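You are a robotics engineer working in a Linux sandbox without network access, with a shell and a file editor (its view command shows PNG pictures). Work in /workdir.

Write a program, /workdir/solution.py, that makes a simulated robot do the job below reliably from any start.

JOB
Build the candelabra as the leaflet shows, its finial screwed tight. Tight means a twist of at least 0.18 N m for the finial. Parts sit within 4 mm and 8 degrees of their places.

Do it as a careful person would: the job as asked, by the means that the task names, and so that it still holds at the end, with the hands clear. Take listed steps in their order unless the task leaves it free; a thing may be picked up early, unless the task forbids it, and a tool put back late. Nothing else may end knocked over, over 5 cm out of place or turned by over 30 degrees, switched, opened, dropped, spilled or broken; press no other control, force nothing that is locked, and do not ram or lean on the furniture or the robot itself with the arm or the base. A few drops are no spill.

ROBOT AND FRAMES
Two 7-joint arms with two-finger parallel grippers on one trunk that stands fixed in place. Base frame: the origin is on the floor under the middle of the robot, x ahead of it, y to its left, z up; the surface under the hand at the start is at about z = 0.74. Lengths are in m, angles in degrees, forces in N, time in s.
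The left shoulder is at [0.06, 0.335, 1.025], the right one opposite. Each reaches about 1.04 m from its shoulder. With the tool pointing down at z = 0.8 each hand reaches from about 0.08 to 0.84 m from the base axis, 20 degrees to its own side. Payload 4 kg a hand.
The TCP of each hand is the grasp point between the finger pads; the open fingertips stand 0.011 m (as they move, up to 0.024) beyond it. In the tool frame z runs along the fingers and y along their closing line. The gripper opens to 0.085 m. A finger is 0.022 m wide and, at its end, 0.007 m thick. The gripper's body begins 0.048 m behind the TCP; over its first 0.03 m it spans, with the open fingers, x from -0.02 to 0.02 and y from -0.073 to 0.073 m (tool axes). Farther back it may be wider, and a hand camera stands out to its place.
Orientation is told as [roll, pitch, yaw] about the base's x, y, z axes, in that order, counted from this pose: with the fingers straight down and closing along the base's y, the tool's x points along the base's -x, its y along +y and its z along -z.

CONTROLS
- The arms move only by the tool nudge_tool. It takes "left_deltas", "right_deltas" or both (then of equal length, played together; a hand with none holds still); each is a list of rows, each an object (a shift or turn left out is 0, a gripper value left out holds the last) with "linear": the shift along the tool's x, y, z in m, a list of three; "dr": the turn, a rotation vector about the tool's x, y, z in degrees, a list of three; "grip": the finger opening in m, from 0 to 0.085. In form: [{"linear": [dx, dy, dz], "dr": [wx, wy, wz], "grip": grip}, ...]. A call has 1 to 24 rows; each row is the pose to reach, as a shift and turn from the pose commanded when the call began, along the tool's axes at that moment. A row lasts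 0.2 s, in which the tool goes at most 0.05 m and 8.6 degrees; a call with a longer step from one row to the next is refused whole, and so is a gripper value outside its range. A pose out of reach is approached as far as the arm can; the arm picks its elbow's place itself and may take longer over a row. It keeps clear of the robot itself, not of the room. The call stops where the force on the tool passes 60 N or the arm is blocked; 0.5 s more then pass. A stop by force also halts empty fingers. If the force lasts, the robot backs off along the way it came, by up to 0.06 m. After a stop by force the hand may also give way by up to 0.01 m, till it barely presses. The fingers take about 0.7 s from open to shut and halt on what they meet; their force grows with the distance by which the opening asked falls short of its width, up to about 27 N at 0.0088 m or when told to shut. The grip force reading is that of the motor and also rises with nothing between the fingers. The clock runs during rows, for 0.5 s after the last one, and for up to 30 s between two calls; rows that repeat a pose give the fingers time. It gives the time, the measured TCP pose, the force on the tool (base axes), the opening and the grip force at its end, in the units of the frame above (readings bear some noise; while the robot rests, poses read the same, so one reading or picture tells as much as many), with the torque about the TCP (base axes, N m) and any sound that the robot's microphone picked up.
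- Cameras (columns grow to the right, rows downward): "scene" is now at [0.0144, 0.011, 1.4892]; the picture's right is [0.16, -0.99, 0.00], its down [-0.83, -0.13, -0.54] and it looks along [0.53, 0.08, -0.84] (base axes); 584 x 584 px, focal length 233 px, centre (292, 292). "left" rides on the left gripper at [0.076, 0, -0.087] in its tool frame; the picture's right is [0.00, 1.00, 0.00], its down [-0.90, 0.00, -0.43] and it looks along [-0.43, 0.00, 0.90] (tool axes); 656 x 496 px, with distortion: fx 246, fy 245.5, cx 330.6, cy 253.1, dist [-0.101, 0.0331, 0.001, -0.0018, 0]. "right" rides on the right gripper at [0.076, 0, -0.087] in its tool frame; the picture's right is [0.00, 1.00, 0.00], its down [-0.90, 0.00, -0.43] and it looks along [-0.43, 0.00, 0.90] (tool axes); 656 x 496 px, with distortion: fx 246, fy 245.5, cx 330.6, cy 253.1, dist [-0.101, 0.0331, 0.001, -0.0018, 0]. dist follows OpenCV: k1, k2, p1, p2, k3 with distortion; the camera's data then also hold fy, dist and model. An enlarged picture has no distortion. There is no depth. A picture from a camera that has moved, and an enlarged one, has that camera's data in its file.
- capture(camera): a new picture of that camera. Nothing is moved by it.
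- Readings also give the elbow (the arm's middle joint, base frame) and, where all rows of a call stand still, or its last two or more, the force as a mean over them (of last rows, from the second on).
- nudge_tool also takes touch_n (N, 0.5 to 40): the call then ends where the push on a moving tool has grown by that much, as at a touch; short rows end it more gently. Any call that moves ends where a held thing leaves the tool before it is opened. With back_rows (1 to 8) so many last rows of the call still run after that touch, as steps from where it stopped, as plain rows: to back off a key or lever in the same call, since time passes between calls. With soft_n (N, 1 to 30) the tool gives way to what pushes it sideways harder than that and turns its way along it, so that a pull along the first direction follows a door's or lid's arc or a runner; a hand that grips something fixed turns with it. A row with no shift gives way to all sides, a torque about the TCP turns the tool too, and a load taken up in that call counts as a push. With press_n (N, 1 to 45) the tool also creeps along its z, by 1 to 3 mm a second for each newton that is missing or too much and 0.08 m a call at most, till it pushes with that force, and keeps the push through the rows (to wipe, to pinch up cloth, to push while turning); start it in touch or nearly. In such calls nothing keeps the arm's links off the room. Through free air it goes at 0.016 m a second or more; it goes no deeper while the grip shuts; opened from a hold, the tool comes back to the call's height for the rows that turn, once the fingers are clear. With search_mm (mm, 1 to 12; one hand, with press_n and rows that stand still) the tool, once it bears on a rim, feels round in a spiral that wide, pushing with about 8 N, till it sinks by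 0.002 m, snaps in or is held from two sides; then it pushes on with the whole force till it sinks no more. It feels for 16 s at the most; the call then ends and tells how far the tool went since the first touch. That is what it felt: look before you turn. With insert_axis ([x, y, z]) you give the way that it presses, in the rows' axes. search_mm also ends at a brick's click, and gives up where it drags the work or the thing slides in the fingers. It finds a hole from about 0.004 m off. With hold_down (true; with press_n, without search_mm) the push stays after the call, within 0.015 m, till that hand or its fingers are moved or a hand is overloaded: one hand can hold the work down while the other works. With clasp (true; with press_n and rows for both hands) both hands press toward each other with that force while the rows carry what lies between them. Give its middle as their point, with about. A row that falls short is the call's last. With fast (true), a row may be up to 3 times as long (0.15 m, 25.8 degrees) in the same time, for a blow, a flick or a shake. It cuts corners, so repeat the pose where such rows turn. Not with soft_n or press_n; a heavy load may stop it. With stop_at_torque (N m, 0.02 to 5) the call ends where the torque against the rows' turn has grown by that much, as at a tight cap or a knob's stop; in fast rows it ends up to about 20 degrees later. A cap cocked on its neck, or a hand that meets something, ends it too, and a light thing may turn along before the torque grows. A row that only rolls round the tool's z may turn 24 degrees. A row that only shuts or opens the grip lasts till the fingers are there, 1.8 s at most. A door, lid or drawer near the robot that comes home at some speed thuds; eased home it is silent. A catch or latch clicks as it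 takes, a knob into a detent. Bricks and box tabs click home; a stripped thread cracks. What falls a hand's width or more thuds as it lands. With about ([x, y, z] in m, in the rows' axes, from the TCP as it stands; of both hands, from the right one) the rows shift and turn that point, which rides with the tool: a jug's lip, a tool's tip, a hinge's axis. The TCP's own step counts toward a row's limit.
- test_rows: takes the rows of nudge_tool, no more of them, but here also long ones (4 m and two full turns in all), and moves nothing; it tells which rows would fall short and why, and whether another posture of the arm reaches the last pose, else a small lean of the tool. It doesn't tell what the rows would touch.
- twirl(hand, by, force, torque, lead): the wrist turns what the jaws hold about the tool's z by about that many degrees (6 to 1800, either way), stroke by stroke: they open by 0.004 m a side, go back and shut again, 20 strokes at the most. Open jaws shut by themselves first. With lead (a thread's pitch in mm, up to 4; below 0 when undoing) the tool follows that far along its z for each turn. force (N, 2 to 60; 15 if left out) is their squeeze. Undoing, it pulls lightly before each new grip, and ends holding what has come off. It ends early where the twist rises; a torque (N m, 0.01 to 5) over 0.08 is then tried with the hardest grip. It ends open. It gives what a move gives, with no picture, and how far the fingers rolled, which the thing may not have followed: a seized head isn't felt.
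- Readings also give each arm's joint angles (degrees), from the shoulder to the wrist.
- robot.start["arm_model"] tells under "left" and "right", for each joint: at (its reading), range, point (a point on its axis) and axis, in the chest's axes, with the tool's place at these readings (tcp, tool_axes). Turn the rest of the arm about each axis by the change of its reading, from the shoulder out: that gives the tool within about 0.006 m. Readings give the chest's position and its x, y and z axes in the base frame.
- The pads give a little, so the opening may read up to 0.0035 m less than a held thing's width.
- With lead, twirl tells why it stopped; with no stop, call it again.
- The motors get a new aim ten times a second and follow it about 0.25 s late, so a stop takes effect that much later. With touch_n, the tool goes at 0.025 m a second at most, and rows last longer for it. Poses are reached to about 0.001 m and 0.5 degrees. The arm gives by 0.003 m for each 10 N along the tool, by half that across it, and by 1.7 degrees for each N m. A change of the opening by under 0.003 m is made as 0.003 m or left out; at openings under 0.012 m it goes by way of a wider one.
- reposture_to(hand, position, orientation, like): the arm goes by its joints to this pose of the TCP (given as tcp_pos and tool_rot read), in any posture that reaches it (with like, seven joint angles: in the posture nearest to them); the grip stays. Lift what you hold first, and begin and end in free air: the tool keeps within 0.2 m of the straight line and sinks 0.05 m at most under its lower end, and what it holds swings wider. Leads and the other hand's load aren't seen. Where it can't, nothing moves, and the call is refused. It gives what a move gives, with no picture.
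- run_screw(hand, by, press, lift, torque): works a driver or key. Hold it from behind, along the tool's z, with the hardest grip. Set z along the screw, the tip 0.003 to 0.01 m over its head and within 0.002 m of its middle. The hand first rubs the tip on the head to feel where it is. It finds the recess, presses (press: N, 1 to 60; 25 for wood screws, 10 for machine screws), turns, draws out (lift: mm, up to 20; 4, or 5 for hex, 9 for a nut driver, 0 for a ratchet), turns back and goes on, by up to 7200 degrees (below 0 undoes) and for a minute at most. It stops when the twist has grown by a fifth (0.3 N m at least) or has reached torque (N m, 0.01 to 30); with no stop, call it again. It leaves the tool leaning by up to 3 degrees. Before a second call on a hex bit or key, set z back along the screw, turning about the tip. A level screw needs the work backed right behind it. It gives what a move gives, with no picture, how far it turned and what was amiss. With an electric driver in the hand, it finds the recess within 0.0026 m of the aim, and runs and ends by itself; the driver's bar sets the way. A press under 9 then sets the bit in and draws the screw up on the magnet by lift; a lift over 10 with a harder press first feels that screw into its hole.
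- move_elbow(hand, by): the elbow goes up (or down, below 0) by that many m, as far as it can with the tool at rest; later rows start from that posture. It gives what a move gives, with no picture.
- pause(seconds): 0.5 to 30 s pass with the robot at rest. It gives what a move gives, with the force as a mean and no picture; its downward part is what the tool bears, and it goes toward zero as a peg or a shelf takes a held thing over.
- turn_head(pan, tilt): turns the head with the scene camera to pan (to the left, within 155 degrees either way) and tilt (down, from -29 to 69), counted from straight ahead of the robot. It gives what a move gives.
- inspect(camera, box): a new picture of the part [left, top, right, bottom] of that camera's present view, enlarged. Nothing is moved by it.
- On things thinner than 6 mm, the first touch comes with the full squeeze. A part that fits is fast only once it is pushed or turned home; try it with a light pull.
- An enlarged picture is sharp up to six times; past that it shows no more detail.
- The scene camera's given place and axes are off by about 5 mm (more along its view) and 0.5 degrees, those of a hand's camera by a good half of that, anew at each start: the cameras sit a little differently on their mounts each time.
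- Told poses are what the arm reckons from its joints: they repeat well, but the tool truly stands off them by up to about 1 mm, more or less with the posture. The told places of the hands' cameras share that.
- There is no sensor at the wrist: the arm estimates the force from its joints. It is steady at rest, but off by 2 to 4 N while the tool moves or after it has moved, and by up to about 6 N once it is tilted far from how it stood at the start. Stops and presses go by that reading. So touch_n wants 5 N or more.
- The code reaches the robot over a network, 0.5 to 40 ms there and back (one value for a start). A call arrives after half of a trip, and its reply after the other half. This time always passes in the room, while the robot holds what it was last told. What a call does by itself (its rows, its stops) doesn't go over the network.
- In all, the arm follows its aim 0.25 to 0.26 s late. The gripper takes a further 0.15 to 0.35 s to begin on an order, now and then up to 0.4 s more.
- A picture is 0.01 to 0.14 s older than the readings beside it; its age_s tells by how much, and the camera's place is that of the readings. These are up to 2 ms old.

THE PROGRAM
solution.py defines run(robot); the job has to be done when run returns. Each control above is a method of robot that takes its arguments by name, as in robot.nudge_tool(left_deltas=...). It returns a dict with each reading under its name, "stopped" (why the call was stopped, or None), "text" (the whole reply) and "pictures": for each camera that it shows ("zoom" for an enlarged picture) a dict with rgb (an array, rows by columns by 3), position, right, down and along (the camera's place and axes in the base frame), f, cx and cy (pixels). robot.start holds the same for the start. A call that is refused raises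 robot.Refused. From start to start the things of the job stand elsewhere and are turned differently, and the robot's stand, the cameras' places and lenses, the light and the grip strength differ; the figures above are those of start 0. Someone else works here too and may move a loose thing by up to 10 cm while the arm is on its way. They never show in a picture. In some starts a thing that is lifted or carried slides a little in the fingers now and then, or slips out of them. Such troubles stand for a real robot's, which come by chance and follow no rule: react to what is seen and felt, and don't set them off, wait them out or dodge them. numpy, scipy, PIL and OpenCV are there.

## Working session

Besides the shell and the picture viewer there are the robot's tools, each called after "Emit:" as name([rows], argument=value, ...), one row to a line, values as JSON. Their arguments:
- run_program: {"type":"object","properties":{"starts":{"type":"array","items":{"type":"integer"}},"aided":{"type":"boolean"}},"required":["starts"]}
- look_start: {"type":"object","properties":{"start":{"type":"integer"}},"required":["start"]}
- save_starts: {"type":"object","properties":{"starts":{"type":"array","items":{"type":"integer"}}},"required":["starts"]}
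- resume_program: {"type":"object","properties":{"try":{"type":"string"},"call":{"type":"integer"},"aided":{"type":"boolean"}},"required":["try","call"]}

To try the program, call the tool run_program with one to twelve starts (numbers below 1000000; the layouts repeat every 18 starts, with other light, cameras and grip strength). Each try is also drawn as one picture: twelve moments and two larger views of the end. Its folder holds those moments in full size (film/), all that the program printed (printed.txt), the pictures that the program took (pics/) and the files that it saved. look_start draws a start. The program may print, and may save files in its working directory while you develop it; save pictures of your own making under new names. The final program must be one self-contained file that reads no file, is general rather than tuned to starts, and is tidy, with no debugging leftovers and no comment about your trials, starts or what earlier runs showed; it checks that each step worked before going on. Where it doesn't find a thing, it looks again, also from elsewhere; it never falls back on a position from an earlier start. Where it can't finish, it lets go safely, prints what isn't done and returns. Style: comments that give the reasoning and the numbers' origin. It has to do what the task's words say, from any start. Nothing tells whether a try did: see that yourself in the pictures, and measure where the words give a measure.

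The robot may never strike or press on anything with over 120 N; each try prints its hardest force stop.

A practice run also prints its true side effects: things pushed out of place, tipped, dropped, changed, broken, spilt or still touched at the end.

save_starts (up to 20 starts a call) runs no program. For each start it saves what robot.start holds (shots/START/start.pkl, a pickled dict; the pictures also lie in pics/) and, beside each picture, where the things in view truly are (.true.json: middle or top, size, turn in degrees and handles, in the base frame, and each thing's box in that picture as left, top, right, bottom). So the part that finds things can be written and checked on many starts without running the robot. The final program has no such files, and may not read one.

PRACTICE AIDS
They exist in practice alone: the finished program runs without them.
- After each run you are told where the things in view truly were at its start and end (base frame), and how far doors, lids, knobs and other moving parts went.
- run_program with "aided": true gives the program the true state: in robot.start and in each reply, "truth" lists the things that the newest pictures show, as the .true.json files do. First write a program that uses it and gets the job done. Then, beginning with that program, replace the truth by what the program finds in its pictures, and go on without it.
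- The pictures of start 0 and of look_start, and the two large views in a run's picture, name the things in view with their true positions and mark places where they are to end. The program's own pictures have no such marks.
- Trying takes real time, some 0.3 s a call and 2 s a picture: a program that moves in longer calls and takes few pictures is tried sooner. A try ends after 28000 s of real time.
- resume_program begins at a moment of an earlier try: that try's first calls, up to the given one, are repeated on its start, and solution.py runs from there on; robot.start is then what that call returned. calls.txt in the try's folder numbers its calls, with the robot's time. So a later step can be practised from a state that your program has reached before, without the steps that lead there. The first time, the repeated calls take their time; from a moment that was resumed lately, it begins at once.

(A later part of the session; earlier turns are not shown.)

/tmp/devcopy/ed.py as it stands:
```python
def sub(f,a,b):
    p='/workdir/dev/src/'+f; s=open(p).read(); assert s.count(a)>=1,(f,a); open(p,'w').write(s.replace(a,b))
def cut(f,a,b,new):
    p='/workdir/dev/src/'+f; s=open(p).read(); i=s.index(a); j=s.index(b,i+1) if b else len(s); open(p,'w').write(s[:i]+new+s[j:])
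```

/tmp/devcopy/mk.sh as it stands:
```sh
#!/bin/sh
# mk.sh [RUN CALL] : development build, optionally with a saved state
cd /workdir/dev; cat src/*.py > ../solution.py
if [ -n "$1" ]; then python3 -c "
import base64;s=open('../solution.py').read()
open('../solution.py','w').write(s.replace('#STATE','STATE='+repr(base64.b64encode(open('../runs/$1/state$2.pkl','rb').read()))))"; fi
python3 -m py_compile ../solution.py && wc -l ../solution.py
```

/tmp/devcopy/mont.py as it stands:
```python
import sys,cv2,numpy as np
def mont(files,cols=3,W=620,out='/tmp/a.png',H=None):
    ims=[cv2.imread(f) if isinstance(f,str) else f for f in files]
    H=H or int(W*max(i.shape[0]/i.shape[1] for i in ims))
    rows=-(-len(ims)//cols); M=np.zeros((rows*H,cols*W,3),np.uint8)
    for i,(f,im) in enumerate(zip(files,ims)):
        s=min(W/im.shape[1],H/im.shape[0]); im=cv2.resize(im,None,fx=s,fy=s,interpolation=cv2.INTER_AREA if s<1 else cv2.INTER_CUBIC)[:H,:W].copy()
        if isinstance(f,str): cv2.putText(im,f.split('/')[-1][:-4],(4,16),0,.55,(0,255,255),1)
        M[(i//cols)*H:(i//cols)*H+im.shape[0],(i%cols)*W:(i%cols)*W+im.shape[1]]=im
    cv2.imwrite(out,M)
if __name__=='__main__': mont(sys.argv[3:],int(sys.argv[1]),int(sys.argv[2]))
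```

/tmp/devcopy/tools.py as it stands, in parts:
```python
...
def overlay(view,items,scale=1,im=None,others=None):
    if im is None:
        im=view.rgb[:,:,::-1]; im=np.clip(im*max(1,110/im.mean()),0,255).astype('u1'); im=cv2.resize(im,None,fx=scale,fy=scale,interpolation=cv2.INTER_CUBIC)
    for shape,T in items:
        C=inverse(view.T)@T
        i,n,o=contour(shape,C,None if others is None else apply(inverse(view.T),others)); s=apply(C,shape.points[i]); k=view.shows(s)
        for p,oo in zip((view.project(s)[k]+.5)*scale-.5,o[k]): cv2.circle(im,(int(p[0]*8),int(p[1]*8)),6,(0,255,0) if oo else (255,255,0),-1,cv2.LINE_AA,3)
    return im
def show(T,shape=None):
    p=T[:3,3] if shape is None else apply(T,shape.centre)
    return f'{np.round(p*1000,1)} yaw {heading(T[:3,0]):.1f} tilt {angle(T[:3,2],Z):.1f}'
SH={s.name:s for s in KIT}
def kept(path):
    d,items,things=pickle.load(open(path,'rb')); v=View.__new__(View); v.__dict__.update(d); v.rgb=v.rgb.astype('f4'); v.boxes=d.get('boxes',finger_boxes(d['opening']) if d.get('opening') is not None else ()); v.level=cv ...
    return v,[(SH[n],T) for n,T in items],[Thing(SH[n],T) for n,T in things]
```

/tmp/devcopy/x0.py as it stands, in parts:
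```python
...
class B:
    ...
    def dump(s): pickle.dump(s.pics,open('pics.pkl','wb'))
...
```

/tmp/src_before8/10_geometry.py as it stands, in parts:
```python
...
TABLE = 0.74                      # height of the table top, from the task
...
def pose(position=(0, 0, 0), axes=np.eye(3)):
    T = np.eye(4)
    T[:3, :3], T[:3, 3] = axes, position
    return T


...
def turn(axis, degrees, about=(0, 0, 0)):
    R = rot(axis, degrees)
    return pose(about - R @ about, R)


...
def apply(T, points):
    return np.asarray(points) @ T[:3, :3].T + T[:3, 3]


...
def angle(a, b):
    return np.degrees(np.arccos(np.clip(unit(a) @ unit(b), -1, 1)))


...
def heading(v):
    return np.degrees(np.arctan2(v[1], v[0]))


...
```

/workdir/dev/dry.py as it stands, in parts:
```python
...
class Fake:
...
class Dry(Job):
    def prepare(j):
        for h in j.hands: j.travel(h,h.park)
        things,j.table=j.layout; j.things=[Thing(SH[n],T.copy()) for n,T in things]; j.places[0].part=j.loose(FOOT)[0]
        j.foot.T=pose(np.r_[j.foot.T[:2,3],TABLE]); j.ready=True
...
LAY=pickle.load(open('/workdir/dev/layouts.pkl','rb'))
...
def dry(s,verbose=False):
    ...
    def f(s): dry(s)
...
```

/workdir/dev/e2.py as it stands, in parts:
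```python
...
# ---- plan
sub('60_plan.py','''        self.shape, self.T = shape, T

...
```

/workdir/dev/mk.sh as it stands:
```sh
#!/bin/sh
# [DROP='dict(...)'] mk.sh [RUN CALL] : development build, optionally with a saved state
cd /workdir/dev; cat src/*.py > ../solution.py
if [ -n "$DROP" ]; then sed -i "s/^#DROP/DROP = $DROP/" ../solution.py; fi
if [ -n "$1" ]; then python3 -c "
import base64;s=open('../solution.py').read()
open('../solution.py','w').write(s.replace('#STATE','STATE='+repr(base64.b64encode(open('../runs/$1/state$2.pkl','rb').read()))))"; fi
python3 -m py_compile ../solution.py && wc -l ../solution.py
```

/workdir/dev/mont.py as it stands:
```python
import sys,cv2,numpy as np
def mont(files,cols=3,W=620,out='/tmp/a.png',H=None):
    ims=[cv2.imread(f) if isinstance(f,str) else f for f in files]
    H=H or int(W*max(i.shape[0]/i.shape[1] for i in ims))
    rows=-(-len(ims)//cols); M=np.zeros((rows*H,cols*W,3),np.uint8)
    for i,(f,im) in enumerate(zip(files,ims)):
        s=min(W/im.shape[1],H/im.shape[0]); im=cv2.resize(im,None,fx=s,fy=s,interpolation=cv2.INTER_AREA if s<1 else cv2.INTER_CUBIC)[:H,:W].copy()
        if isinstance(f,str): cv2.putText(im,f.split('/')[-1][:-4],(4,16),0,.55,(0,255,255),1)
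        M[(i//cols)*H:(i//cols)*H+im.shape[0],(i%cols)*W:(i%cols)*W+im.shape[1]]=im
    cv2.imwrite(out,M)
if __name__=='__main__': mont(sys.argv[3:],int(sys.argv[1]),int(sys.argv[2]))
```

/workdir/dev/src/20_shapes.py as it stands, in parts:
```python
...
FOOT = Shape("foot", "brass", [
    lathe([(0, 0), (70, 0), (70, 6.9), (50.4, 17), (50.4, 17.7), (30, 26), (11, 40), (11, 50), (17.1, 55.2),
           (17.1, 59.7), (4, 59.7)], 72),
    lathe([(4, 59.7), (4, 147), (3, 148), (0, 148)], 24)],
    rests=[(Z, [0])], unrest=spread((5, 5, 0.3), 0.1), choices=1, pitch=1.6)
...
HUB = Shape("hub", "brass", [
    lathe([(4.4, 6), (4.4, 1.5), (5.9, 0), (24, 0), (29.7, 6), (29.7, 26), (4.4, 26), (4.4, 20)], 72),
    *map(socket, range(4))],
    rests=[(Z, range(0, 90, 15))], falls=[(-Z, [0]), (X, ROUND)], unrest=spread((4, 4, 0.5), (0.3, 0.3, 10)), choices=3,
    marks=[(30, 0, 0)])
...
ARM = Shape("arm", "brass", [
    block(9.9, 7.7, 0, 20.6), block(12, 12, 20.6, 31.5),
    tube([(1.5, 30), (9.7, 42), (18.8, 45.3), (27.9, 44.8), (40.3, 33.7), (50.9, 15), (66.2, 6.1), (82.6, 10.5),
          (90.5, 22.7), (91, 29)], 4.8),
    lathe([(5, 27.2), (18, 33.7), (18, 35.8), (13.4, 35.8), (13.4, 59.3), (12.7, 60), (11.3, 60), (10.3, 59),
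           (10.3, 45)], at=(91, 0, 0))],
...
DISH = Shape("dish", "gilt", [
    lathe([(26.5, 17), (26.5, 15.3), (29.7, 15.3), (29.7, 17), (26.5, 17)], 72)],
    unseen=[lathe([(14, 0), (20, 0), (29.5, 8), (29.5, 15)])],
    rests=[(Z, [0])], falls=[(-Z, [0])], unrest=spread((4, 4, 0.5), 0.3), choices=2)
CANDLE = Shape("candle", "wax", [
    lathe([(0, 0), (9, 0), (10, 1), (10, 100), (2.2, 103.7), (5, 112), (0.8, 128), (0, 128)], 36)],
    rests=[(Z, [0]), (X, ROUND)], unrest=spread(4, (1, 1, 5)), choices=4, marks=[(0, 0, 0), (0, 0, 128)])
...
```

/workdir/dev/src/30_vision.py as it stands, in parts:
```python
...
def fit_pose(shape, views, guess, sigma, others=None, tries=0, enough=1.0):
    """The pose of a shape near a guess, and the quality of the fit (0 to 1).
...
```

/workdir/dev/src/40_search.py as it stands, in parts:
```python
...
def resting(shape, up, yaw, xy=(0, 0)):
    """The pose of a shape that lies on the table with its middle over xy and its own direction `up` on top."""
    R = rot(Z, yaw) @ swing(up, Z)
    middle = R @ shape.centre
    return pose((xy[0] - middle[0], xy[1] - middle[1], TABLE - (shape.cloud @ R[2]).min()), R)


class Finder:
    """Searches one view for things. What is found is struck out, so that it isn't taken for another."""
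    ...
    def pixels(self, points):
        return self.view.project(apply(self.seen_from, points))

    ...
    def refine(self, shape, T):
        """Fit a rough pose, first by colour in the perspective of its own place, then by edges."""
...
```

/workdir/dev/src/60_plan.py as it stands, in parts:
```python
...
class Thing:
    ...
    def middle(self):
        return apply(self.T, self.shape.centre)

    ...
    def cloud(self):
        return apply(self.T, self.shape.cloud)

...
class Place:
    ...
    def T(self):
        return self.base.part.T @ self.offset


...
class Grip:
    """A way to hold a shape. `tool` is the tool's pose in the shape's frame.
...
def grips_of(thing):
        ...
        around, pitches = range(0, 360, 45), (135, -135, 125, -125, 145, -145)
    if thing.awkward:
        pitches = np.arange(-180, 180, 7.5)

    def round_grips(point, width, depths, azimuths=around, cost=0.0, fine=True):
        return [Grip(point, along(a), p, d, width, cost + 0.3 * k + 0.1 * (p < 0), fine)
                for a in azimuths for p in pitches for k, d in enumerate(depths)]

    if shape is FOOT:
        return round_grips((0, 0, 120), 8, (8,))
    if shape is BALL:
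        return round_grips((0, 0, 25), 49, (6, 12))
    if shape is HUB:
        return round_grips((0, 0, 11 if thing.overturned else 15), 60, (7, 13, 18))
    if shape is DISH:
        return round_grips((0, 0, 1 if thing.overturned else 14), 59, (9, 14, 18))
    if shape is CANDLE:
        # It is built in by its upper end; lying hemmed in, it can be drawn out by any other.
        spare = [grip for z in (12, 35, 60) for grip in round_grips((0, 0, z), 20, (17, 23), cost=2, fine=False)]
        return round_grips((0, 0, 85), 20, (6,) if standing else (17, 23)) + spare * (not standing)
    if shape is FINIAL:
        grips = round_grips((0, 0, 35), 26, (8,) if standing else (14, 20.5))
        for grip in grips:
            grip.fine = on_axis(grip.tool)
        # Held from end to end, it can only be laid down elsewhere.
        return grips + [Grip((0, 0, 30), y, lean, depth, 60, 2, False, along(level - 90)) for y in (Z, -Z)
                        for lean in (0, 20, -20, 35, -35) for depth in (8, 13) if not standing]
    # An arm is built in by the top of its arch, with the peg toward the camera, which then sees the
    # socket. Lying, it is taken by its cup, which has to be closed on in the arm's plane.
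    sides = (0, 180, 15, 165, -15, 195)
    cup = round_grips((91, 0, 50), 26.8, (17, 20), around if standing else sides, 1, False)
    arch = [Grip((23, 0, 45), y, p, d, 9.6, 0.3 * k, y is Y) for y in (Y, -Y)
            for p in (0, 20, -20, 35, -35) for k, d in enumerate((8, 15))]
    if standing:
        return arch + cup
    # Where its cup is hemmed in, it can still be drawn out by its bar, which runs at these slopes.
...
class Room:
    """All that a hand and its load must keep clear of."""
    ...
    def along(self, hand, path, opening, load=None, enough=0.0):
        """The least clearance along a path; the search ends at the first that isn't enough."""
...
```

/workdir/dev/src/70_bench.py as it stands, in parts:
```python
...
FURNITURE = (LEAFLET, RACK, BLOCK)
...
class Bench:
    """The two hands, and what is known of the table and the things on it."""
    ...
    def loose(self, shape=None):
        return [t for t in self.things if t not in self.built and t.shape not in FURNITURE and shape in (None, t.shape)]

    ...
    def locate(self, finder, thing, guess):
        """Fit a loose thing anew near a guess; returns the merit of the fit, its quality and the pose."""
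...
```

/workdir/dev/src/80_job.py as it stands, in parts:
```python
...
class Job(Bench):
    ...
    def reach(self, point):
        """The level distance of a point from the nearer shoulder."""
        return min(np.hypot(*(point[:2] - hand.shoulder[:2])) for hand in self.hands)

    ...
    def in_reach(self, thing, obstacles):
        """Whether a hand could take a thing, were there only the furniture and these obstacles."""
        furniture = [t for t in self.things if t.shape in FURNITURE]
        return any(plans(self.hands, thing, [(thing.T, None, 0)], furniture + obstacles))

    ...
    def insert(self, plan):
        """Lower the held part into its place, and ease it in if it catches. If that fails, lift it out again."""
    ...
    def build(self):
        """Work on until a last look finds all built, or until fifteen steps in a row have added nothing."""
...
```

View /tmp/a.png

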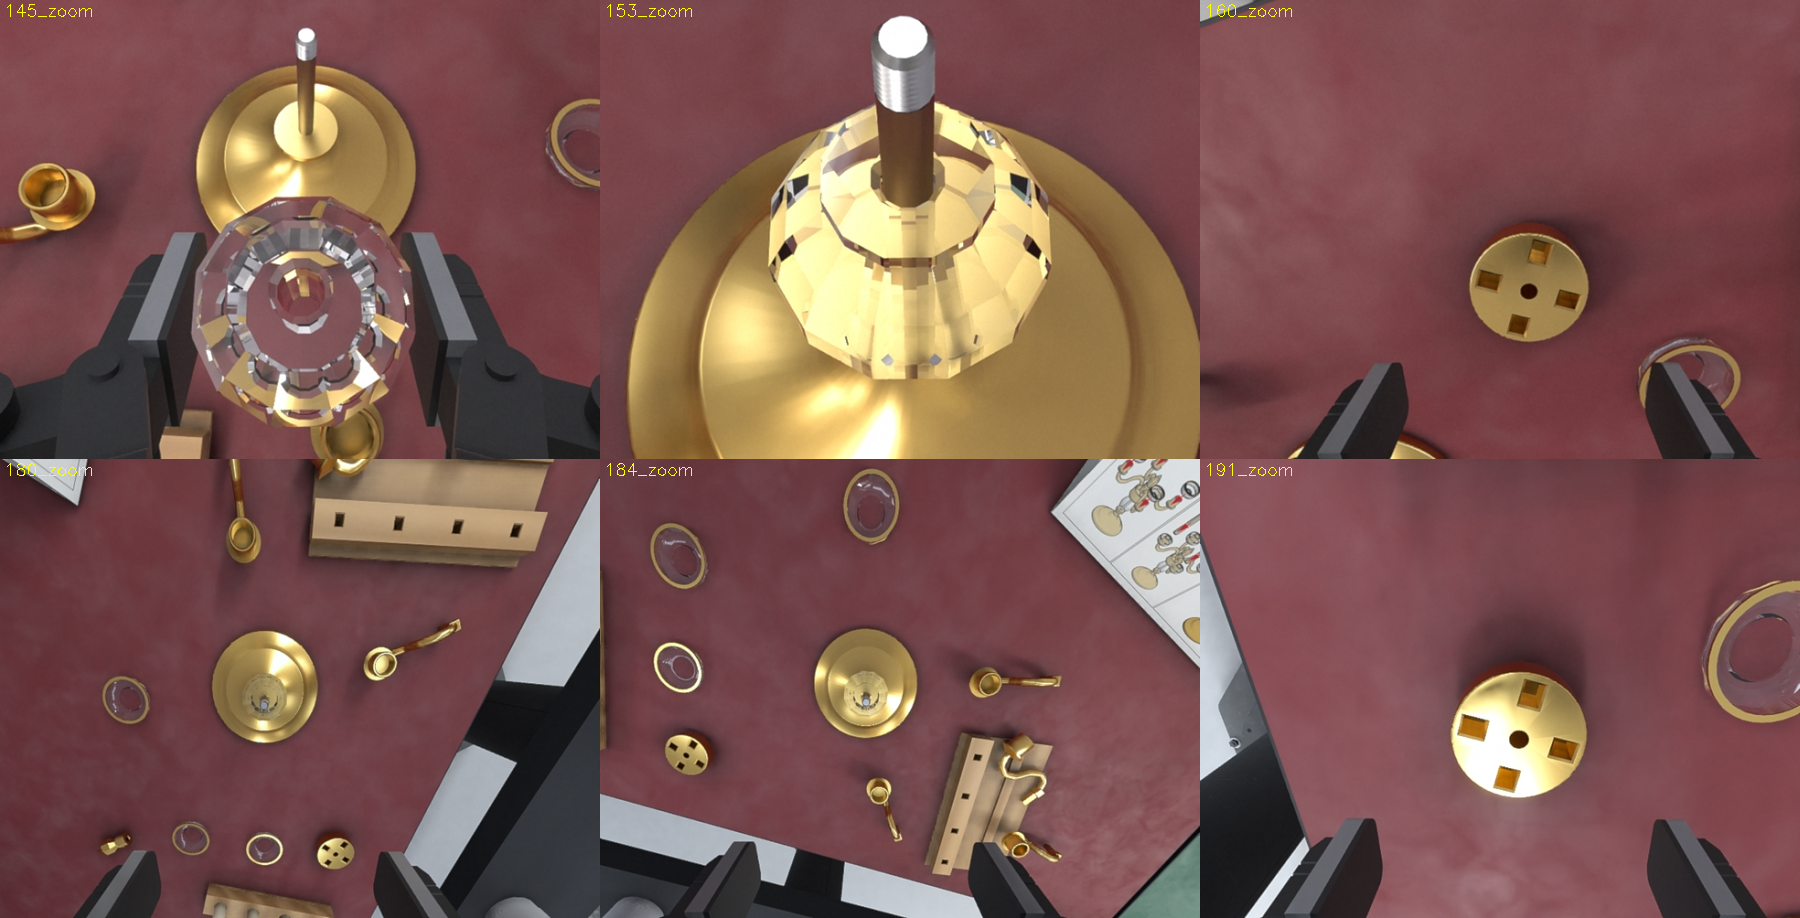

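```bash
cd /workdir/dev; cat > /tmp/r2.py <<'E'
import sys; sys.path.insert(0,'/workdir/dev')
import dry, tools, multiprocessing, resource
from tools import *
def case(args):
    s,kind=args
    lines=[]; r=dry.Fake()
    tools.log=lambda *a:lines.append(' '.join(map(str,a))); tools.print=tools.log
    j=dry.Dry(r); j.layout=dry.LAY[s]; j.prepare(); t0=time.process_time()
    shape=HUB
    hub=j.loose(HUB)[0]
    if kind=='flip': hub.T=resting(HUB,-Z,10,hub.middle)
    if kind=='rim': hub.T=resting(HUB,X,s*47,hub.middle)
    if kind=='far': hub.T=pose((0.895,-0.116,TABLE))
    w=j.wanted; j.wanted=lambda: w() if len(j.built)<3 else None
    j.build()
    n=lambda w:sum(w in l for l in lines)
    print(s,kind,'built',len(j.built),'trouble',n('TROUBLE'),'why',n('why'),'cpu',round(time.process_time()-t0),'MB',resource.getrusage(0).ru_maxrss//1024,[ ' '.join(l.split()[2:6]) for l in lines if l.startswith('plan hub')][::2],flush=True)
with multiprocessing.Pool(2) as p: p.map(case,[(2,'far')]+[(s,k) for s in (0,1,2,3,4,5,6,7) for k in ('flip','rim')],1)
E
time timeout 570 python3 /tmp/r2.py
```

```text
2 far built 3 trouble 0 why 0 cpu 11 MB 71 ['right tilt 45 45']
0 flip built 3 trouble 0 why 0 cpu 28 MB 227 ['left tilt 35 55', 'left tilt 45 45']
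0 rim built 3 trouble 0 why 0 cpu 17 MB 106 ['left tilt 0 0', 'left tilt 33 57']
1 rim built 3 trouble 0 why 0 cpu 9 MB 106 ['left tilt 45 45']
1 flip built 3 trouble 0 why 0 cpu 38 MB 227 ['left tilt 35 55', 'left tilt 0 0', 'left tilt 33 57']
2 flip built 3 trouble 0 why 0 cpu 39 MB 215 ['left tilt 45 45', 'left tilt 0 0', 'left tilt 45 45']
3 flip built 3 trouble 0 why 0 cpu 31 MB 225 ['left tilt 35 55', 'left tilt 45 45']
3 rim built 3 trouble 0 why 0 cpu 11 MB 225 ['left tilt 33 57']
2 rim built 2 trouble 14 why 0 cpu 82 MB 227 []
4 flip built 3 trouble 0 why 0 cpu 34 MB 230 ['right tilt 45 45', 'right tilt 45 45']
4 rim built 3 trouble 1 why 0 cpu 20 MB 227 ['right tilt 33 57', 'right tilt 0 0']
5 rim built 3 trouble 0 why 0 cpu 12 MB 227 ['left tilt 45 45']
5 flip built 3 trouble 0 why 0 cpu 34 MB 230 ['left tilt 35 55', 'left tilt 45 45']
6 rim built 3 trouble 0 why 0 cpu 14 MB 230 ['left tilt 45 45']
6 flip built 3 trouble 0 why 0 cpu 37 MB 228 ['left tilt 35 55', 'left tilt 45 45']
7 flip built 3 trouble 0 why 0 cpu 41 MB 230 ['left tilt 45 45', 'left tilt 45 45']
7 rim built 3 trouble 0 why 0 cpu 27 MB 228 ['left tilt 0 0', 'left tilt 45 45']
real	4m7.151s
user	8m4.980s
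sys	0m2.348s
```

```bash
cd /workdir/dev; cat > /tmp/e.py <<'E'
from ed import *
sub('60_plan.py','''    if shape is FOOT:
        return round_grips((0, 0, 120), 8, (8,))
''','''    def end_to_end(length):
        """Held like this, a lying part can only be laid down elsewhere."""
        leans = np.arange(-60, 61, 10) if thing.awkward else (0, 20, -20, 35, -35)
        return [Grip((0, 0, length / 2), y, lean, depth, length, 2, False, along(level - 90)) for y in (Z, -Z)
                for lean in leans for depth in (8, 13, 18) if not standing and not thing.overturned]

    if shape is FOOT:
        return round_grips((0, 0, 120), 8, (8,))
''')
sub('60_plan.py','''60, (7, 13, 18))
''','''60, (7, 13, 18)) + end_to_end(26)
''')
cut('60_plan.py','        # Held from end to end, it can','    # An arm is built in','''        return grips + end_to_end(60)
''')
E
PYTHONPATH=.:$PYTHONPATH python3 /tmp/e.py
cat > /tmp/r3.py <<'E'
import sys; sys.path.insert(0,'/workdir/dev')
import dry, tools, multiprocessing
from tools import *
tools.log=lambda *a:None
def case(s):
    r=dry.Fake(); j=dry.Dry(r); j.layout=dry.LAY[s]; j.prepare(); rng=np.random.default_rng(s); out=[]
    for t in j.loose():
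        if t.shape is CANDLE or t.cloud[:,2].min()>TABLE+0.0015 and t.shape is ARM: continue
        tree=cKDTree(np.concatenate([o.cloud for o in j.things if o is not t])[:,:2]); T0=t.T; k=0
        for _ in range(60):
            t.T=T0; T=pose(along(rng.uniform(0,360))*rng.uniform(0.04,0.1))@turn(Z,rng.uniform(-40,40),t.middle)@T0; c=apply(T,t.shape.cloud)
            if not(tree.query(c[:,:2])[0].min()>0.015 and c[:,0].min()>0.2 and abs(c[:,1]).max()<0.6): continue
            t.T=T; t.awkward=False; a=j.in_reach(t,[]); t.awkward=True; b=a or j.in_reach(t,[]); t.awkward=False
            near=min((Room([f]).tree.query(c)[0].min(),f.shape.name) for f in j.things if f.shape in FURNITURE)
            out.append((s,t.shape.name,a,b,np.round(t.middle[:2],3).tolist(),round(t.tilt),round(heading(t.T[:3,2]) if t.tilt>35 else heading(t.T[:3,0])),round(j.reach(t.middle),3),round(near[0]*1e3),near[1],T)); k+=1
            if k==8: break
        t.T=T0
    return out
with multiprocessing.Pool(2) as p: R=sum(p.map(case,sorted(dry.LAY),1),[])
pickle.dump(R,open('/tmp/r3.pkl','wb'))
for n in SH:
    x=[r for r in R if r[1]==n]
    if x: print(n,len(x),'plain fails',sum(not r[2] for r in x),'awkward fails',sum(not r[3] for r in x))
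for r in R:
    if not r[3]: print(r[:2],r[4:-1])
E
time timeout 570 python3 /tmp/r3.py
```

```text
hub 120 plain fails 0 awkward fails 0
dish 476 plain fails 0 awkward fails 0
arm 317 plain fails 0 awkward fails 0
finial 120 plain fails 0 awkward fails 0
ball 120 plain fails 0 awkward fails 0
real	1m51.035s
user	3m33.876s
sys	0m0.111s
```

```bash
cd /workdir; sed -n "95,150p" runs/039_start74/calls.txt | tr '\n' ';'; DROP= dev/mk.sh
```

```text
95 154.1 s turn_head;96 154.1 s inspect;97 154.1 s inspect;98 154.1 s inspect;99 154.1 s inspect;100 154.2 s inspect;101 154.2 s inspect;102 159.5 s test_rows;103 164.2 s nudge_tool;104 164.9 s nudge_tool;105 165.9 s pause;106 165.9 s inspect;107 166.0 s test_rows;108 168.9 s nudge_tool;109 169.9 s pause;110 169.9 s inspect;111 187.2 s test_rows;112 191.9 s nudge_tool;113 192.7 s nudge_tool;114 192.7 s test_rows;115 192.8 s test_rows;116 198.3 s nudge_tool;117 200.1 s nudge_tool;118 201.1 s pause;119 201.1 s inspect;120 204.3 s test_rows;121 209.7 s nudge_tool;122 211.6 s nudge_tool;123 212.7 s turn_head;124 212.7 s inspect;125 212.7 s inspect;126 212.7 s inspect;127 212.7 s inspect;128 212.8 s inspect;129 212.8 s inspect;130 218.0 s test_rows;131 223.0 s nudge_tool;132 223.7 s nudge_tool;133 224.7 s pause;134 224.7 s inspect;135 224.8 s test_rows;136 227.8 s nudge_tool;137 228.8 s pause;138 228.8 s inspect;139 246.5 s test_rows;140 249.2 s nudge_tool;141 250.2 s pause;142 250.2 s inspect;143 255.0 s test_rows;144 260.5 s nudge_tool;145 261.9 s nudge_tool;146 262.9 s turn_head;147 262.9 s inspect;148 262.9 s inspect;149 263.0 s inspect;150 263.0 s inspect;2333 ../solution.py
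```

Emit:
run_program(starts=[73,74])

```text
start 73: the program ran to its end; ended at 1003 s after 516 calls; force stops 0; side effects: none; picture: runs/040_start73/film.png
truly, at the start (base frame, m): candelabra foot middle [0.572, 0.077, 0.814], turned 13.0 degrees; crystal ball middle [0.345, 0.174, 0.765], turned -180.0 degrees; arm hub middle [0.481, 0.26, 0.753], turned 87.0 degrees; candle arm middle [0.301, -0.204, 0.768], turned 135.0 degrees; drip dish middle [0.331, 0.246, 0.749], turned 180.0 degrees; taper candle middle [0.495, 0.421, 0.81], turned -76.0 degrees; candle arm middle [0.481, -0.225, 0.756], turned -43.0 degrees; drip dish middle [0.343, 0.361, 0.749], turned -66.0 degrees; taper candle middle [0.551, 0.434, 0.81], turned -76.0 degrees; candle arm middle [0.389, -0.04, 0.768], turned -172.0 degrees; drip dish middle [0.6, 0.589, 0.749], turned -139.0 degrees; taper candle middle [0.607, 0.448, 0.81], turned -76.0 degrees; candle arm middle [0.449, 0.085, 0.768], turned 98.0 degrees; drip dish middle [0.73, 0.215, 0.749], turned -85.0 degrees; taper candle middle [0.664, 0.462, 0.81], turned -76.0 degrees; finial middle [0.715, 0.067, 0.753], turned -78.0 degrees
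truly, at the end (base frame, m): candelabra foot middle [0.572, 0.076, 0.814], turned 13.0 degrees; crystal ball middle [0.572, 0.076, 0.825], turned 165.0 degrees; arm hub middle [0.572, 0.077, 0.863], turned 27.0 degrees; candle arm middle [0.636, 0.109, 0.885], turned 27.0 degrees; drip dish middle [0.523, 0.177, 0.898], turned 174.0 degrees; taper candle middle [0.472, 0.025, 0.958], turned -124.0 degrees; candle arm middle [0.605, 0.013, 0.885], turned -63.0 degrees; drip dish middle [0.672, 0.127, 0.898], turned -48.0 degrees; taper candle middle [0.521, 0.177, 0.958], turned -104.0 degrees; candle arm middle [0.509, 0.044, 0.885], turned -153.0 degrees; drip dish middle [0.623, -0.022, 0.898], turned 177.0 degrees; taper candle middle [0.673, 0.127, 0.958], turned -98.0 degrees; candle arm middle [0.54, 0.14, 0.885], turned 117.0 degrees; drip dish middle [0.473, 0.026, 0.898], turned -110.0 degrees; taper candle middle [0.624, -0.024, 0.958], turned -119.0 degrees; finial middle [0.572, 0.076, 0.906], turned -146.0 degrees
Looking again: the right hand didn't arrive: stopped in row 1 (right hand): the held thing left the tool; the commanded pose is now the measured one
The candelabra is built.

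start 74: the program ran to its end; ended at 1038 s after 514 calls; force stops 0; side effects: none; picture: runs/040_start74/film.png
truly, at the start (base frame, m): candelabra foot middle [0.518, -0.009, 0.814], turned 17.0 degrees; crystal ball middle [0.592, 0.165, 0.765], turned 147.0 degrees; arm hub middle [0.841, -0.104, 0.753], turned -170.0 degrees; candle arm middle [0.499, -0.326, 0.778], turned -99.0 degrees; drip dish middle [0.466, 0.15, 0.749], turned -13.0 degrees; taper candle middle [0.487, 0.305, 0.81], turned -88.0 degrees; candle arm middle [0.561, -0.336, 0.778], turned -99.0 degrees; drip dish middle [0.739, 0.391, 0.749], turned 88.0 degrees; taper candle middle [0.545, 0.307, 0.81], turned -88.0 degrees; candle arm middle [0.662, -0.404, 0.774], turned 73.0 degrees; drip dish middle [0.732, 0.021, 0.749], turned -12.0 degrees; taper candle middle [0.603, 0.31, 0.81], turned -88.0 degrees; candle arm middle [0.624, -0.155, 0.768], turned 7.0 degrees; drip dish middle [0.858, 0.115, 0.749], turned -174.0 degrees; taper candle middle [0.661, 0.312, 0.81], turned -88.0 degrees; finial middle [0.66, -0.08, 0.753], turned 91.0 degrees
truly, at the end (base frame, m): candelabra foot middle [0.518, -0.009, 0.814], turned 16.0 degrees; crystal ball middle [0.518, -0.009, 0.825], turned 132.0 degrees; arm hub middle [0.518, -0.009, 0.863], turned 135.0 degrees; candle arm middle [0.569, -0.059, 0.885], turned -45.0 degrees; drip dish middle [0.44, 0.071, 0.898], turned -18.0 degrees; taper candle middle [0.599, 0.071, 0.958], turned -104.0 degrees; candle arm middle [0.468, -0.059, 0.885], turned -135.0 degrees; drip dish middle [0.44, -0.088, 0.898], turned 28.0 degrees; taper candle middle [0.438, 0.071, 0.958], turned -113.0 degrees; candle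 arm middle [0.468, 0.042, 0.885], turned 135.0 degrees; drip dish middle [0.597, 0.069, 0.898], turned 1.0 degrees; taper candle middle [0.438, -0.088, 0.958], turned -127.0 degrees; candle arm middle [0.569, 0.041, 0.885], turned 45.0 degrees; drip dish middle [0.597, -0.088, 0.898], turned -174.0 degrees; taper candle middle [0.598, -0.089, 0.958], turned -122.0 degrees; finial middle [0.518, -0.009, 0.906], turned 63.0 degrees
Looking again: the right hand didn't arrive: stopped in row 11 (right hand): the force on the tool changed by as much as was asked; the commanded pose now lies on the row's line, as far along as the tool got
The candelabra is built.
```

```bash
cd /workdir; sed -n "84,95p" runs/039_start73/calls.txt | tr '\n' ';'; grep -A4 -B6 TROUBLE runs/040_start74/log.txt | cut -c1-200
```

```text
84 131.9 s nudge_tool;85 133.9 s nudge_tool;86 134.8 s nudge_tool;87 135.9 s nudge_tool;88 136.1 s test_rows;89 137.5 s nudge_tool;90 138.2 s nudge_tool;91 139.7 s nudge_tool;92 139.8 s test_rows;93 143.5 s nudge_tool;94 144.5 s turn_head;95 144.5 s inspect;[118 29]      to q [64.9, 38.9, 11.9, 86.1, 28.3, 56.5, -101.9] roll 109 elbow off [-0.03 -0.02  0.  ]
[128 32] plan hub right tilt 30 30 roll -46 -120 open 0.078 0.078 cost 1.48 to [ 0.518 -0.008  0.85 ] True rise 0.008
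[135 33]   locate hub [ 5.6  0.6 -0.8] at [ 0.8417 -0.105   0.7522] tilt 0.1 q 0.67 merit 0.5
[135 33]     kept 13 look_hub
[135 33] plan hub right tilt 30 30 roll -44 -120 open 0.069 0.078 cost 1.13 to [ 0.518 -0.008  0.85 ] True rise 0.008
[139 33]   miss [-3.5  1.  11.2] 0.5 q [26.0, 66.4, 12.7, 52.7, 4.3, 34.5, -31.9] roll -44 elbow off [-0.01  0.03 -0.  ]
[139 33] TROUBLE the right hand didn't arrive: stopped in row 11 (right hand): the force on the tool changed by as much as was asked; the commanded pose now lies on the row's line, as far along as the
[149 34]     kept 14 head
[149 36] found leaflet [([0.918, -0.382, 0.872], 0.28)]
[149 38] found rack [([0.588, -0.332, 0.754], 0.47)]
[149 39] found block [([0.577, 0.306, 0.756], 0.48)]
```

Emit:
resume_program(try="039_start73", call=93)

```text
start 73: the program ran to its end; ended at 1157 s after 529 calls; force stops 0; side effects: none; picture: runs/041_start73/film.png
truly, at the start (base frame, m): candelabra foot middle [0.572, 0.077, 0.814], turned 13.0 degrees; crystal ball middle [0.345, 0.174, 0.765], turned -180.0 degrees; arm hub middle [0.481, 0.26, 0.753], turned 87.0 degrees; candle arm middle [0.301, -0.204, 0.768], turned 135.0 degrees; drip dish middle [0.331, 0.246, 0.749], turned 180.0 degrees; taper candle middle [0.495, 0.421, 0.81], turned -76.0 degrees; candle arm middle [0.481, -0.225, 0.756], turned -43.0 degrees; drip dish middle [0.343, 0.361, 0.749], turned -66.0 degrees; taper candle middle [0.551, 0.434, 0.81], turned -76.0 degrees; candle arm middle [0.389, -0.04, 0.768], turned -172.0 degrees; drip dish middle [0.6, 0.589, 0.749], turned -139.0 degrees; taper candle middle [0.607, 0.448, 0.81], turned -76.0 degrees; candle arm middle [0.449, 0.085, 0.768], turned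 98.0 degrees; drip dish middle [0.73, 0.215, 0.749], turned -85.0 degrees; taper candle middle [0.664, 0.462, 0.81], turned -76.0 degrees; finial middle [0.715, 0.067, 0.753], turned -78.0 degrees
truly, at the end (base frame, m): candelabra foot middle [0.572, 0.077, 0.814], turned 13.0 degrees; crystal ball middle [0.572, 0.076, 0.825], turned -136.0 degrees; arm hub middle [0.572, 0.076, 0.863], turned 118.0 degrees; candle arm middle [0.635, 0.11, 0.885], turned 28.0 degrees; drip dish middle [0.474, 0.024, 0.898], turned 157.0 degrees; taper candle middle [0.472, 0.023, 0.958], turned -119.0 degrees; candle arm middle [0.606, 0.013, 0.885], turned -62.0 degrees; drip dish middle [0.624, -0.021, 0.898], turned -48.0 degrees; taper candle middle [0.519, 0.176, 0.958], turned -103.0 degrees; candle arm middle [0.509, 0.042, 0.885], turned -152.0 degrees; drip dish middle [0.67, 0.13, 0.898], turned -180.0 degrees; taper candle middle [0.67, 0.13, 0.958], turned -107.0 degrees; candle arm middle [0.538, 0.139, 0.885], turned 118.0 degrees; drip dish middle [0.52, 0.174, 0.898], turned -95.0 degrees; taper candle middle [0.625, -0.023, 0.958], turned -106.0 degrees; finial middle [0.572, 0.077, 0.906], turned -164.0 degrees
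Looking again: no ball is to be found
The candelabra is built.
```

```bash
cd /workdir; grep -n -i "hub\|TROUBLE" runs/041_start73/log.txt | head -50 | cut -c1-190; grep -B3 -A6 TROUBLE runs/040_start74/log.txt | grep -v found | cut -c1-160 | head -5; grep "found hub\|locate hub" runs/040_start74/log.txt
```

```text
7:[145 8] found hub [([0.531, 0.215, 0.753], 0.36)]
42:[262 28] TROUBLE no ball is to be found
52:[284 38]   seated hub [-4.3  0.4  1.7] 2.1 q 0.26 (empty)
53:[284 38]     kept 21 seated_hub
55:[284 40] found hub [([0.525, 0.218, 0.753], 0.36)]
59:[284 54] plan hub left tilt 0 0 roll 48 44 open 0.078 0.078 cost 0.45 to [0.57  0.076 0.85 ] True rise 0.008
60:[307 56]   locate hub [ 2.5 -1.4 -0.4] at [0.5279 0.2166 0.7527] tilt 179.9 q 0.74 merit 0.59
61:[307 56]     kept 22 look_hub
62:[307 68] plan hub left tilt 35 55 roll 40 132 open 0.078 0.078 cost 3.22 to [0.67  0.317 0.77 ] False rise 0.008
63:[324 69]   locate hub [-0.2 -0.6 -0.2] at [0.5277 0.216  0.7525] tilt 179.6 q 0.73 merit 0.54
64:[324 69]     kept 23 look_hub
65:[324 69] plan hub left tilt 35 55 roll 39 132 open 0.078 0.078 cost 3.22 to [0.67  0.317 0.77 ] False rise 0.008
67:[336 69]   in hand hub [-1.2 -0.5 -0.5] 0.4 q 0.81 [0. 0. 0.]
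68:[336 69]     kept 24 down_hub
74:[344 76] plan hub left tilt 0 0 roll 92 100 open 0.078 0.078 cost 1.31 to [0.58  0.257 0.77 ] False rise 0.008
75:[354 78]   locate hub [-10.7  -0.3  -0.4] at [0.6599 0.3297 0.7681] tilt 90.4 q 0.66 merit 0.56
76:[354 78]     kept 25 look_hub
77:[354 84] plan hub left tilt 0 0 roll 92 92 open 0.078 0.078 cost 1.25 to [0.578 0.257 0.77 ] False rise 0.008
79:[373 84]   in hand hub [-0.3 -0.6 -1.6] 0.5 q 0.68 [0. 0. 0.]
80:[373 84]     kept 26 down_hub
84:[380 86] plan hub left tilt 33 57 roll -131 45 open 0.078 0.078 cost 1.88 to [0.57  0.076 0.85 ] True rise 0.008
85:[388 88]   locate hub [ 0.2  0.4 -0.6] at [0.5808 0.2705 0.7687] tilt 90.3 q 0.58 merit 0.46
86:[388 88]     kept 27 look_hub
87:[388 89] plan hub left tilt 33 57 roll -131 45 open 0.078 0.078 cost 1.64 to [0.57  0.076 0.85 ] True rise 0.008
89:[407 89]   in hand hub [-0.5  0.3  1.9] 1.2 q 0.71 [0. 0. 0.]
100:[434 90]   seated hub [-0.3 -0.8 -0.5] 0.1 q 0.79 
101:[434 90]     kept 29 seated_hub
131:[711 102]   base hub [ 0.1 -0.7 -0. ] 0.3 at [0.5703 0.0757 0.85  ] q 0.61
132:[711 102]     kept 34 over_hub
144:[731 107]   base hub [ 0.3  0.3 -0. ] 0.0 at [0.5706 0.076  0.85  ] q 0.49
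145:[731 107]     kept 39 over_hub
166:[766 112]   base hub [-0.5 -0.5 -0. ] 0.0 at [0.5701 0.0755 0.85  ] q 0.46
167:[766 112]     kept 46 over_hub
194:[841 126]   base hub [-0.2  0.8 -0. ] 0.0 at [0.5699 0.0763 0.85  ] q 0.5
195:[841 126]     kept 55 over_hub
209:[879 131]   base hub [ 3.5  0.9 -0. ] 0.0 at [0.5735 0.0772 0.85  ] q 0.52
210:[879 131]     kept 60 over_hub
[135 33]     kept 13 look_hub
[135 33] plan hub right tilt 30 30 roll -44 -120 open 0.069 0.078 cost 1.13 to [ 0.518 -0.008  0.85 ] True rise 0.008
[139 33]   miss [-3.5  1.  11.2] 0.5 q [26.0, 66.4, 12.7, 52.7, 4.3, 34.5, -31.9] roll -44 elbow off [-0.01  0.03 -0.  ]
[139 33] TROUBLE the right hand didn't arrive: stopped in row 11 (right hand): the force on the tool changed by as much as was asked; the commanded pose now lie
[149 34]     kept 14 head
[16 7] found hub [([0.824, -0.107, 0.753], 0.41)]
[135 33]   locate hub [ 5.6  0.6 -0.8] at [ 0.8417 -0.105   0.7522] tilt 0.1 q 0.67 merit 0.5
[167 44] found hub [([0.872, -0.045, 0.753], 0.43)]
[188 57]   locate hub [ 5.3  1.1 -0.5] at [ 0.8773 -0.0439  0.7525] tilt 0.2 q 0.64 merit 0.47
```

```bash
cd /workdir; grep -H "LANDED dish\|LANDED hub" runs/*/log.txt | cut -c1-210 | grep -E "1[2-8][0-9](\.[0-9])?\)|[89][0-9](\.[0-9])?\)" | head; cat > /tmp/h2.py <<'E'
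import sys; sys.path.insert(0,'/workdir/dev')
import tools, multiprocessing
from tools import *
tools.log=lambda *a:None
cv2.setNumThreads(1)
def f(p):
    try: v,items,things=kept(p)
    except Exception: return None
    shape,T=items[0]; b=Bench.__new__(Bench); b.hands=[]; b.things=things
    th=min((t for t in things if t.shape is shape),key=lambda t:np.linalg.norm(t.middle-apply(T,shape.centre)),default=None)
    if th is None: return None
    m,q,S=b.locate(Finder(v),th,th.T)
    return p[14:],round(m,2),round(q,2),round(angle(S[:3,2],Z)),round(1e3*np.linalg.norm(apply(S,shape.centre)-apply(T,shape.centre)),1)
F=sorted(glob.glob('/workdir/runs/0[34]*/k*look_dish.pkl'))+sorted(glob.glob('/workdir/runs/0[34]*/k*look_hub.pkl'))
with multiprocessing.Pool(2) as p: R=[r for r in p.map(f,F,4) if r]
print(len(R)); 
for r in R:
    if r[3]>20: print(r)
print('weak',sum(r[2]<0.54 for r in R))
E
time timeout 550 python3 /tmp/h2.py
```

```text
runs/035_start2/log.txt:[151 27] LANDED hub [([0.179, 0.009, 0.059], 180)]
runs/036_start11/log.txt:[742 129] LANDED dish [([0.409, 0.368, 0.749], 0), ([0.423, 0.554, 0.749], 0), ([0.585, 0.195, 0.748], 180), ([0.573, 0.578, 0.749], 0)]
runs/036_start11/log.txt:[872 198] LANDED dish [([0.409, 0.368, 0.749], 0), ([0.423, 0.554, 0.749], 0), ([0.594, 0.196, 0.748], 180), ([0.573, 0.578, 0.749], 0)]
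runs/036_start11/log.txt:[1125 284] LANDED dish [([0.423, 0.554, 0.749], 0), ([0.483, 0.017, 0.886], 179), ([0.578, 0.534, 0.749], 0)]
293
('036_start11/k081_look_dish.pkl', 0.28, 0.5, 180, np.float64(8.6))
('036_start11/k082_look_dish.pkl', 0.43, 0.6, 172, np.float64(14.5))
('036_start11/k095_look_dish.pkl', 0.42, 0.63, 172, np.float64(14.6))
('041_start73/k022_look_hub.pkl', 0.59, 0.74, 180, np.float64(0.0))
('041_start73/k023_look_hub.pkl', 0.54, 0.73, 180, np.float64(0.0))
('041_start73/k025_look_hub.pkl', 0.56, 0.66, 90, np.float64(0.1))
('041_start73/k027_look_hub.pkl', 0.46, 0.58, 90, np.float64(0.0))
weak 19
real	1m7.091s
user	2m5.369s
sys	0m3.530s
```

```bash
cd /workdir; cat > /tmp/h3.py <<'E'
import sys; sys.path.insert(0,'/workdir/dev')
import tools
from tools import *
fs=[]
for n in ('081','082','095'):
    v,items,things=kept(f'/workdir/runs/036_start11/k{n}_look_dish.pkl'); shape,T=items[0]
    b=Bench.__new__(Bench); b.hands=[]; b.things=things
    th=min((t for t in things if t.shape is shape),key=lambda t:np.linalg.norm(t.middle-apply(T,shape.centre)))
    F=Finder(v); m,q,S=b.locate(F,th,th.T)
    G=fit_pose(DISH,[v],F.refine(DISH,th.T@turn(X,180,DISH.centre))[0],DISH.unrest,None,6,.6); print(show(G[0],DISH),G[1], 'guess',show(th.T,DISH))
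    c=F.pixels(apply(S,DISH.centre)).astype(int); 
    for k,items in enumerate(([],[(DISH,S)])):
        im=overlay(v,items,3)[max(c[1]*3-300,0):c[1]*3+300,max(c[0]*3-300,0):c[0]*3+300]; fs.append(f'/tmp/d{k}{n}.png'); cv2.imwrite(fs[-1],im)
mont(sorted(fs),3,500) if 0 else os.system('python3 /workdir/dev/mont.py 3 500 '+' '.join(sorted(fs)))
E
python3 /tmp/h3.py; grep -n "CHECKPOINT\|DROP\|LANDED\|TROUBLE" runs/036_start11/log.txt | cut -c1-140 | sed -n 8,24p; grep turn_head runs/036_start11/calls.txt
```

```text
  locate dish [-1.8 -1.2  0.9] at [0.585  0.1943 0.7494] tilt 179.6 q 0.5 merit 0.28
[585.  194.3 749.4] yaw 0.0 tilt 179.6 0.5009772560837644 guess [586.8 195.5 748.5] yaw 6.0 tilt 0.0
  locate dish [-0.4 -1.4 11.9] at [0.5867 0.1954 0.7534] tilt 171.7 q 0.6 merit 0.43
[586.3 195.3 752.9] yaw -3.8 tilt 173.3 0.5408829585620685 guess [587.1 196.8 741.5] yaw -0.7 tilt 6.4
  locate dish [-0.8  0.4  4.5] at [0.5957 0.1968 0.753 ] tilt 172.5 q 0.63 merit 0.42
[594.9 195.8 748.1] yaw 3.0 tilt 179.7 0.5451955331067251 guess [596.5 196.4 748.5] yaw -6.0 tilt 0.1
136:[542 97] CHECKPOINT 207
149:[573 102] CHECKPOINT 227
167:[604 108] CHECKPOINT 250
185:[641 113] CHECKPOINT 276
203:[673 118] CHECKPOINT 300
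219:[703 124] CHECKPOINT 322
226:[732 128] DROP dish from [0.546 0.218 0.972] tilt 0
228:[735 128] TROUBLE the left hand didn't arrive: the held thing left the tool
230:[742 129] LANDED dish [([0.409, 0.368, 0.749], 0), ([0.423, 0.554, 0.749], 0), ([0.585, 0.195, 0.748], 180), ([0.573, 0.578, 0.749], 0)]
261:[784 159] TROUBLE the dish isn't where it was
301:[861 198] DROP dish from [0.59  0.199 0.959] tilt 7
303:[864 198] TROUBLE the left hand didn't arrive: the held thing left the tool
305:[872 198] LANDED dish [([0.409, 0.368, 0.749], 0), ([0.423, 0.554, 0.749], 0), ([0.594, 0.196, 0.748], 180), ([0.573, 0.578, 0.749], 0)]
348:[945 236] TROUBLE the dish isn't seen sitting in its place
414:[1098 281] CHECKPOINT 545
420:[1115 284] DROP dish from [0.601 0.45  0.974] tilt 1
422:[1118 284] TROUBLE the left hand didn't arrive: the held thing left the tool
10 21.1 s turn_head
74 119.4 s turn_head
146 235.4 s turn_head
346 742.1 s turn_head
369 791.8 s turn_head
413 871.9 s turn_head
459 956.1 s turn_head
565 1125.1 s turn_head
675 1288.3 s turn_head
765 1403.3 s turn_head
830 1490.5 s turn_head
897 1582.6 s turn_head
990 1706.4 s turn_head
1054 1792.2 s turn_head
1082 1853.9 s turn_head
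1150 1956.7 s turn_head
1214 2044.5 s turn_head
1281 2134.5 s turn_head
1347 2221.4 s turn_head
1377 2288.9 s turn_head
1447 2394.3 s turn_head
```

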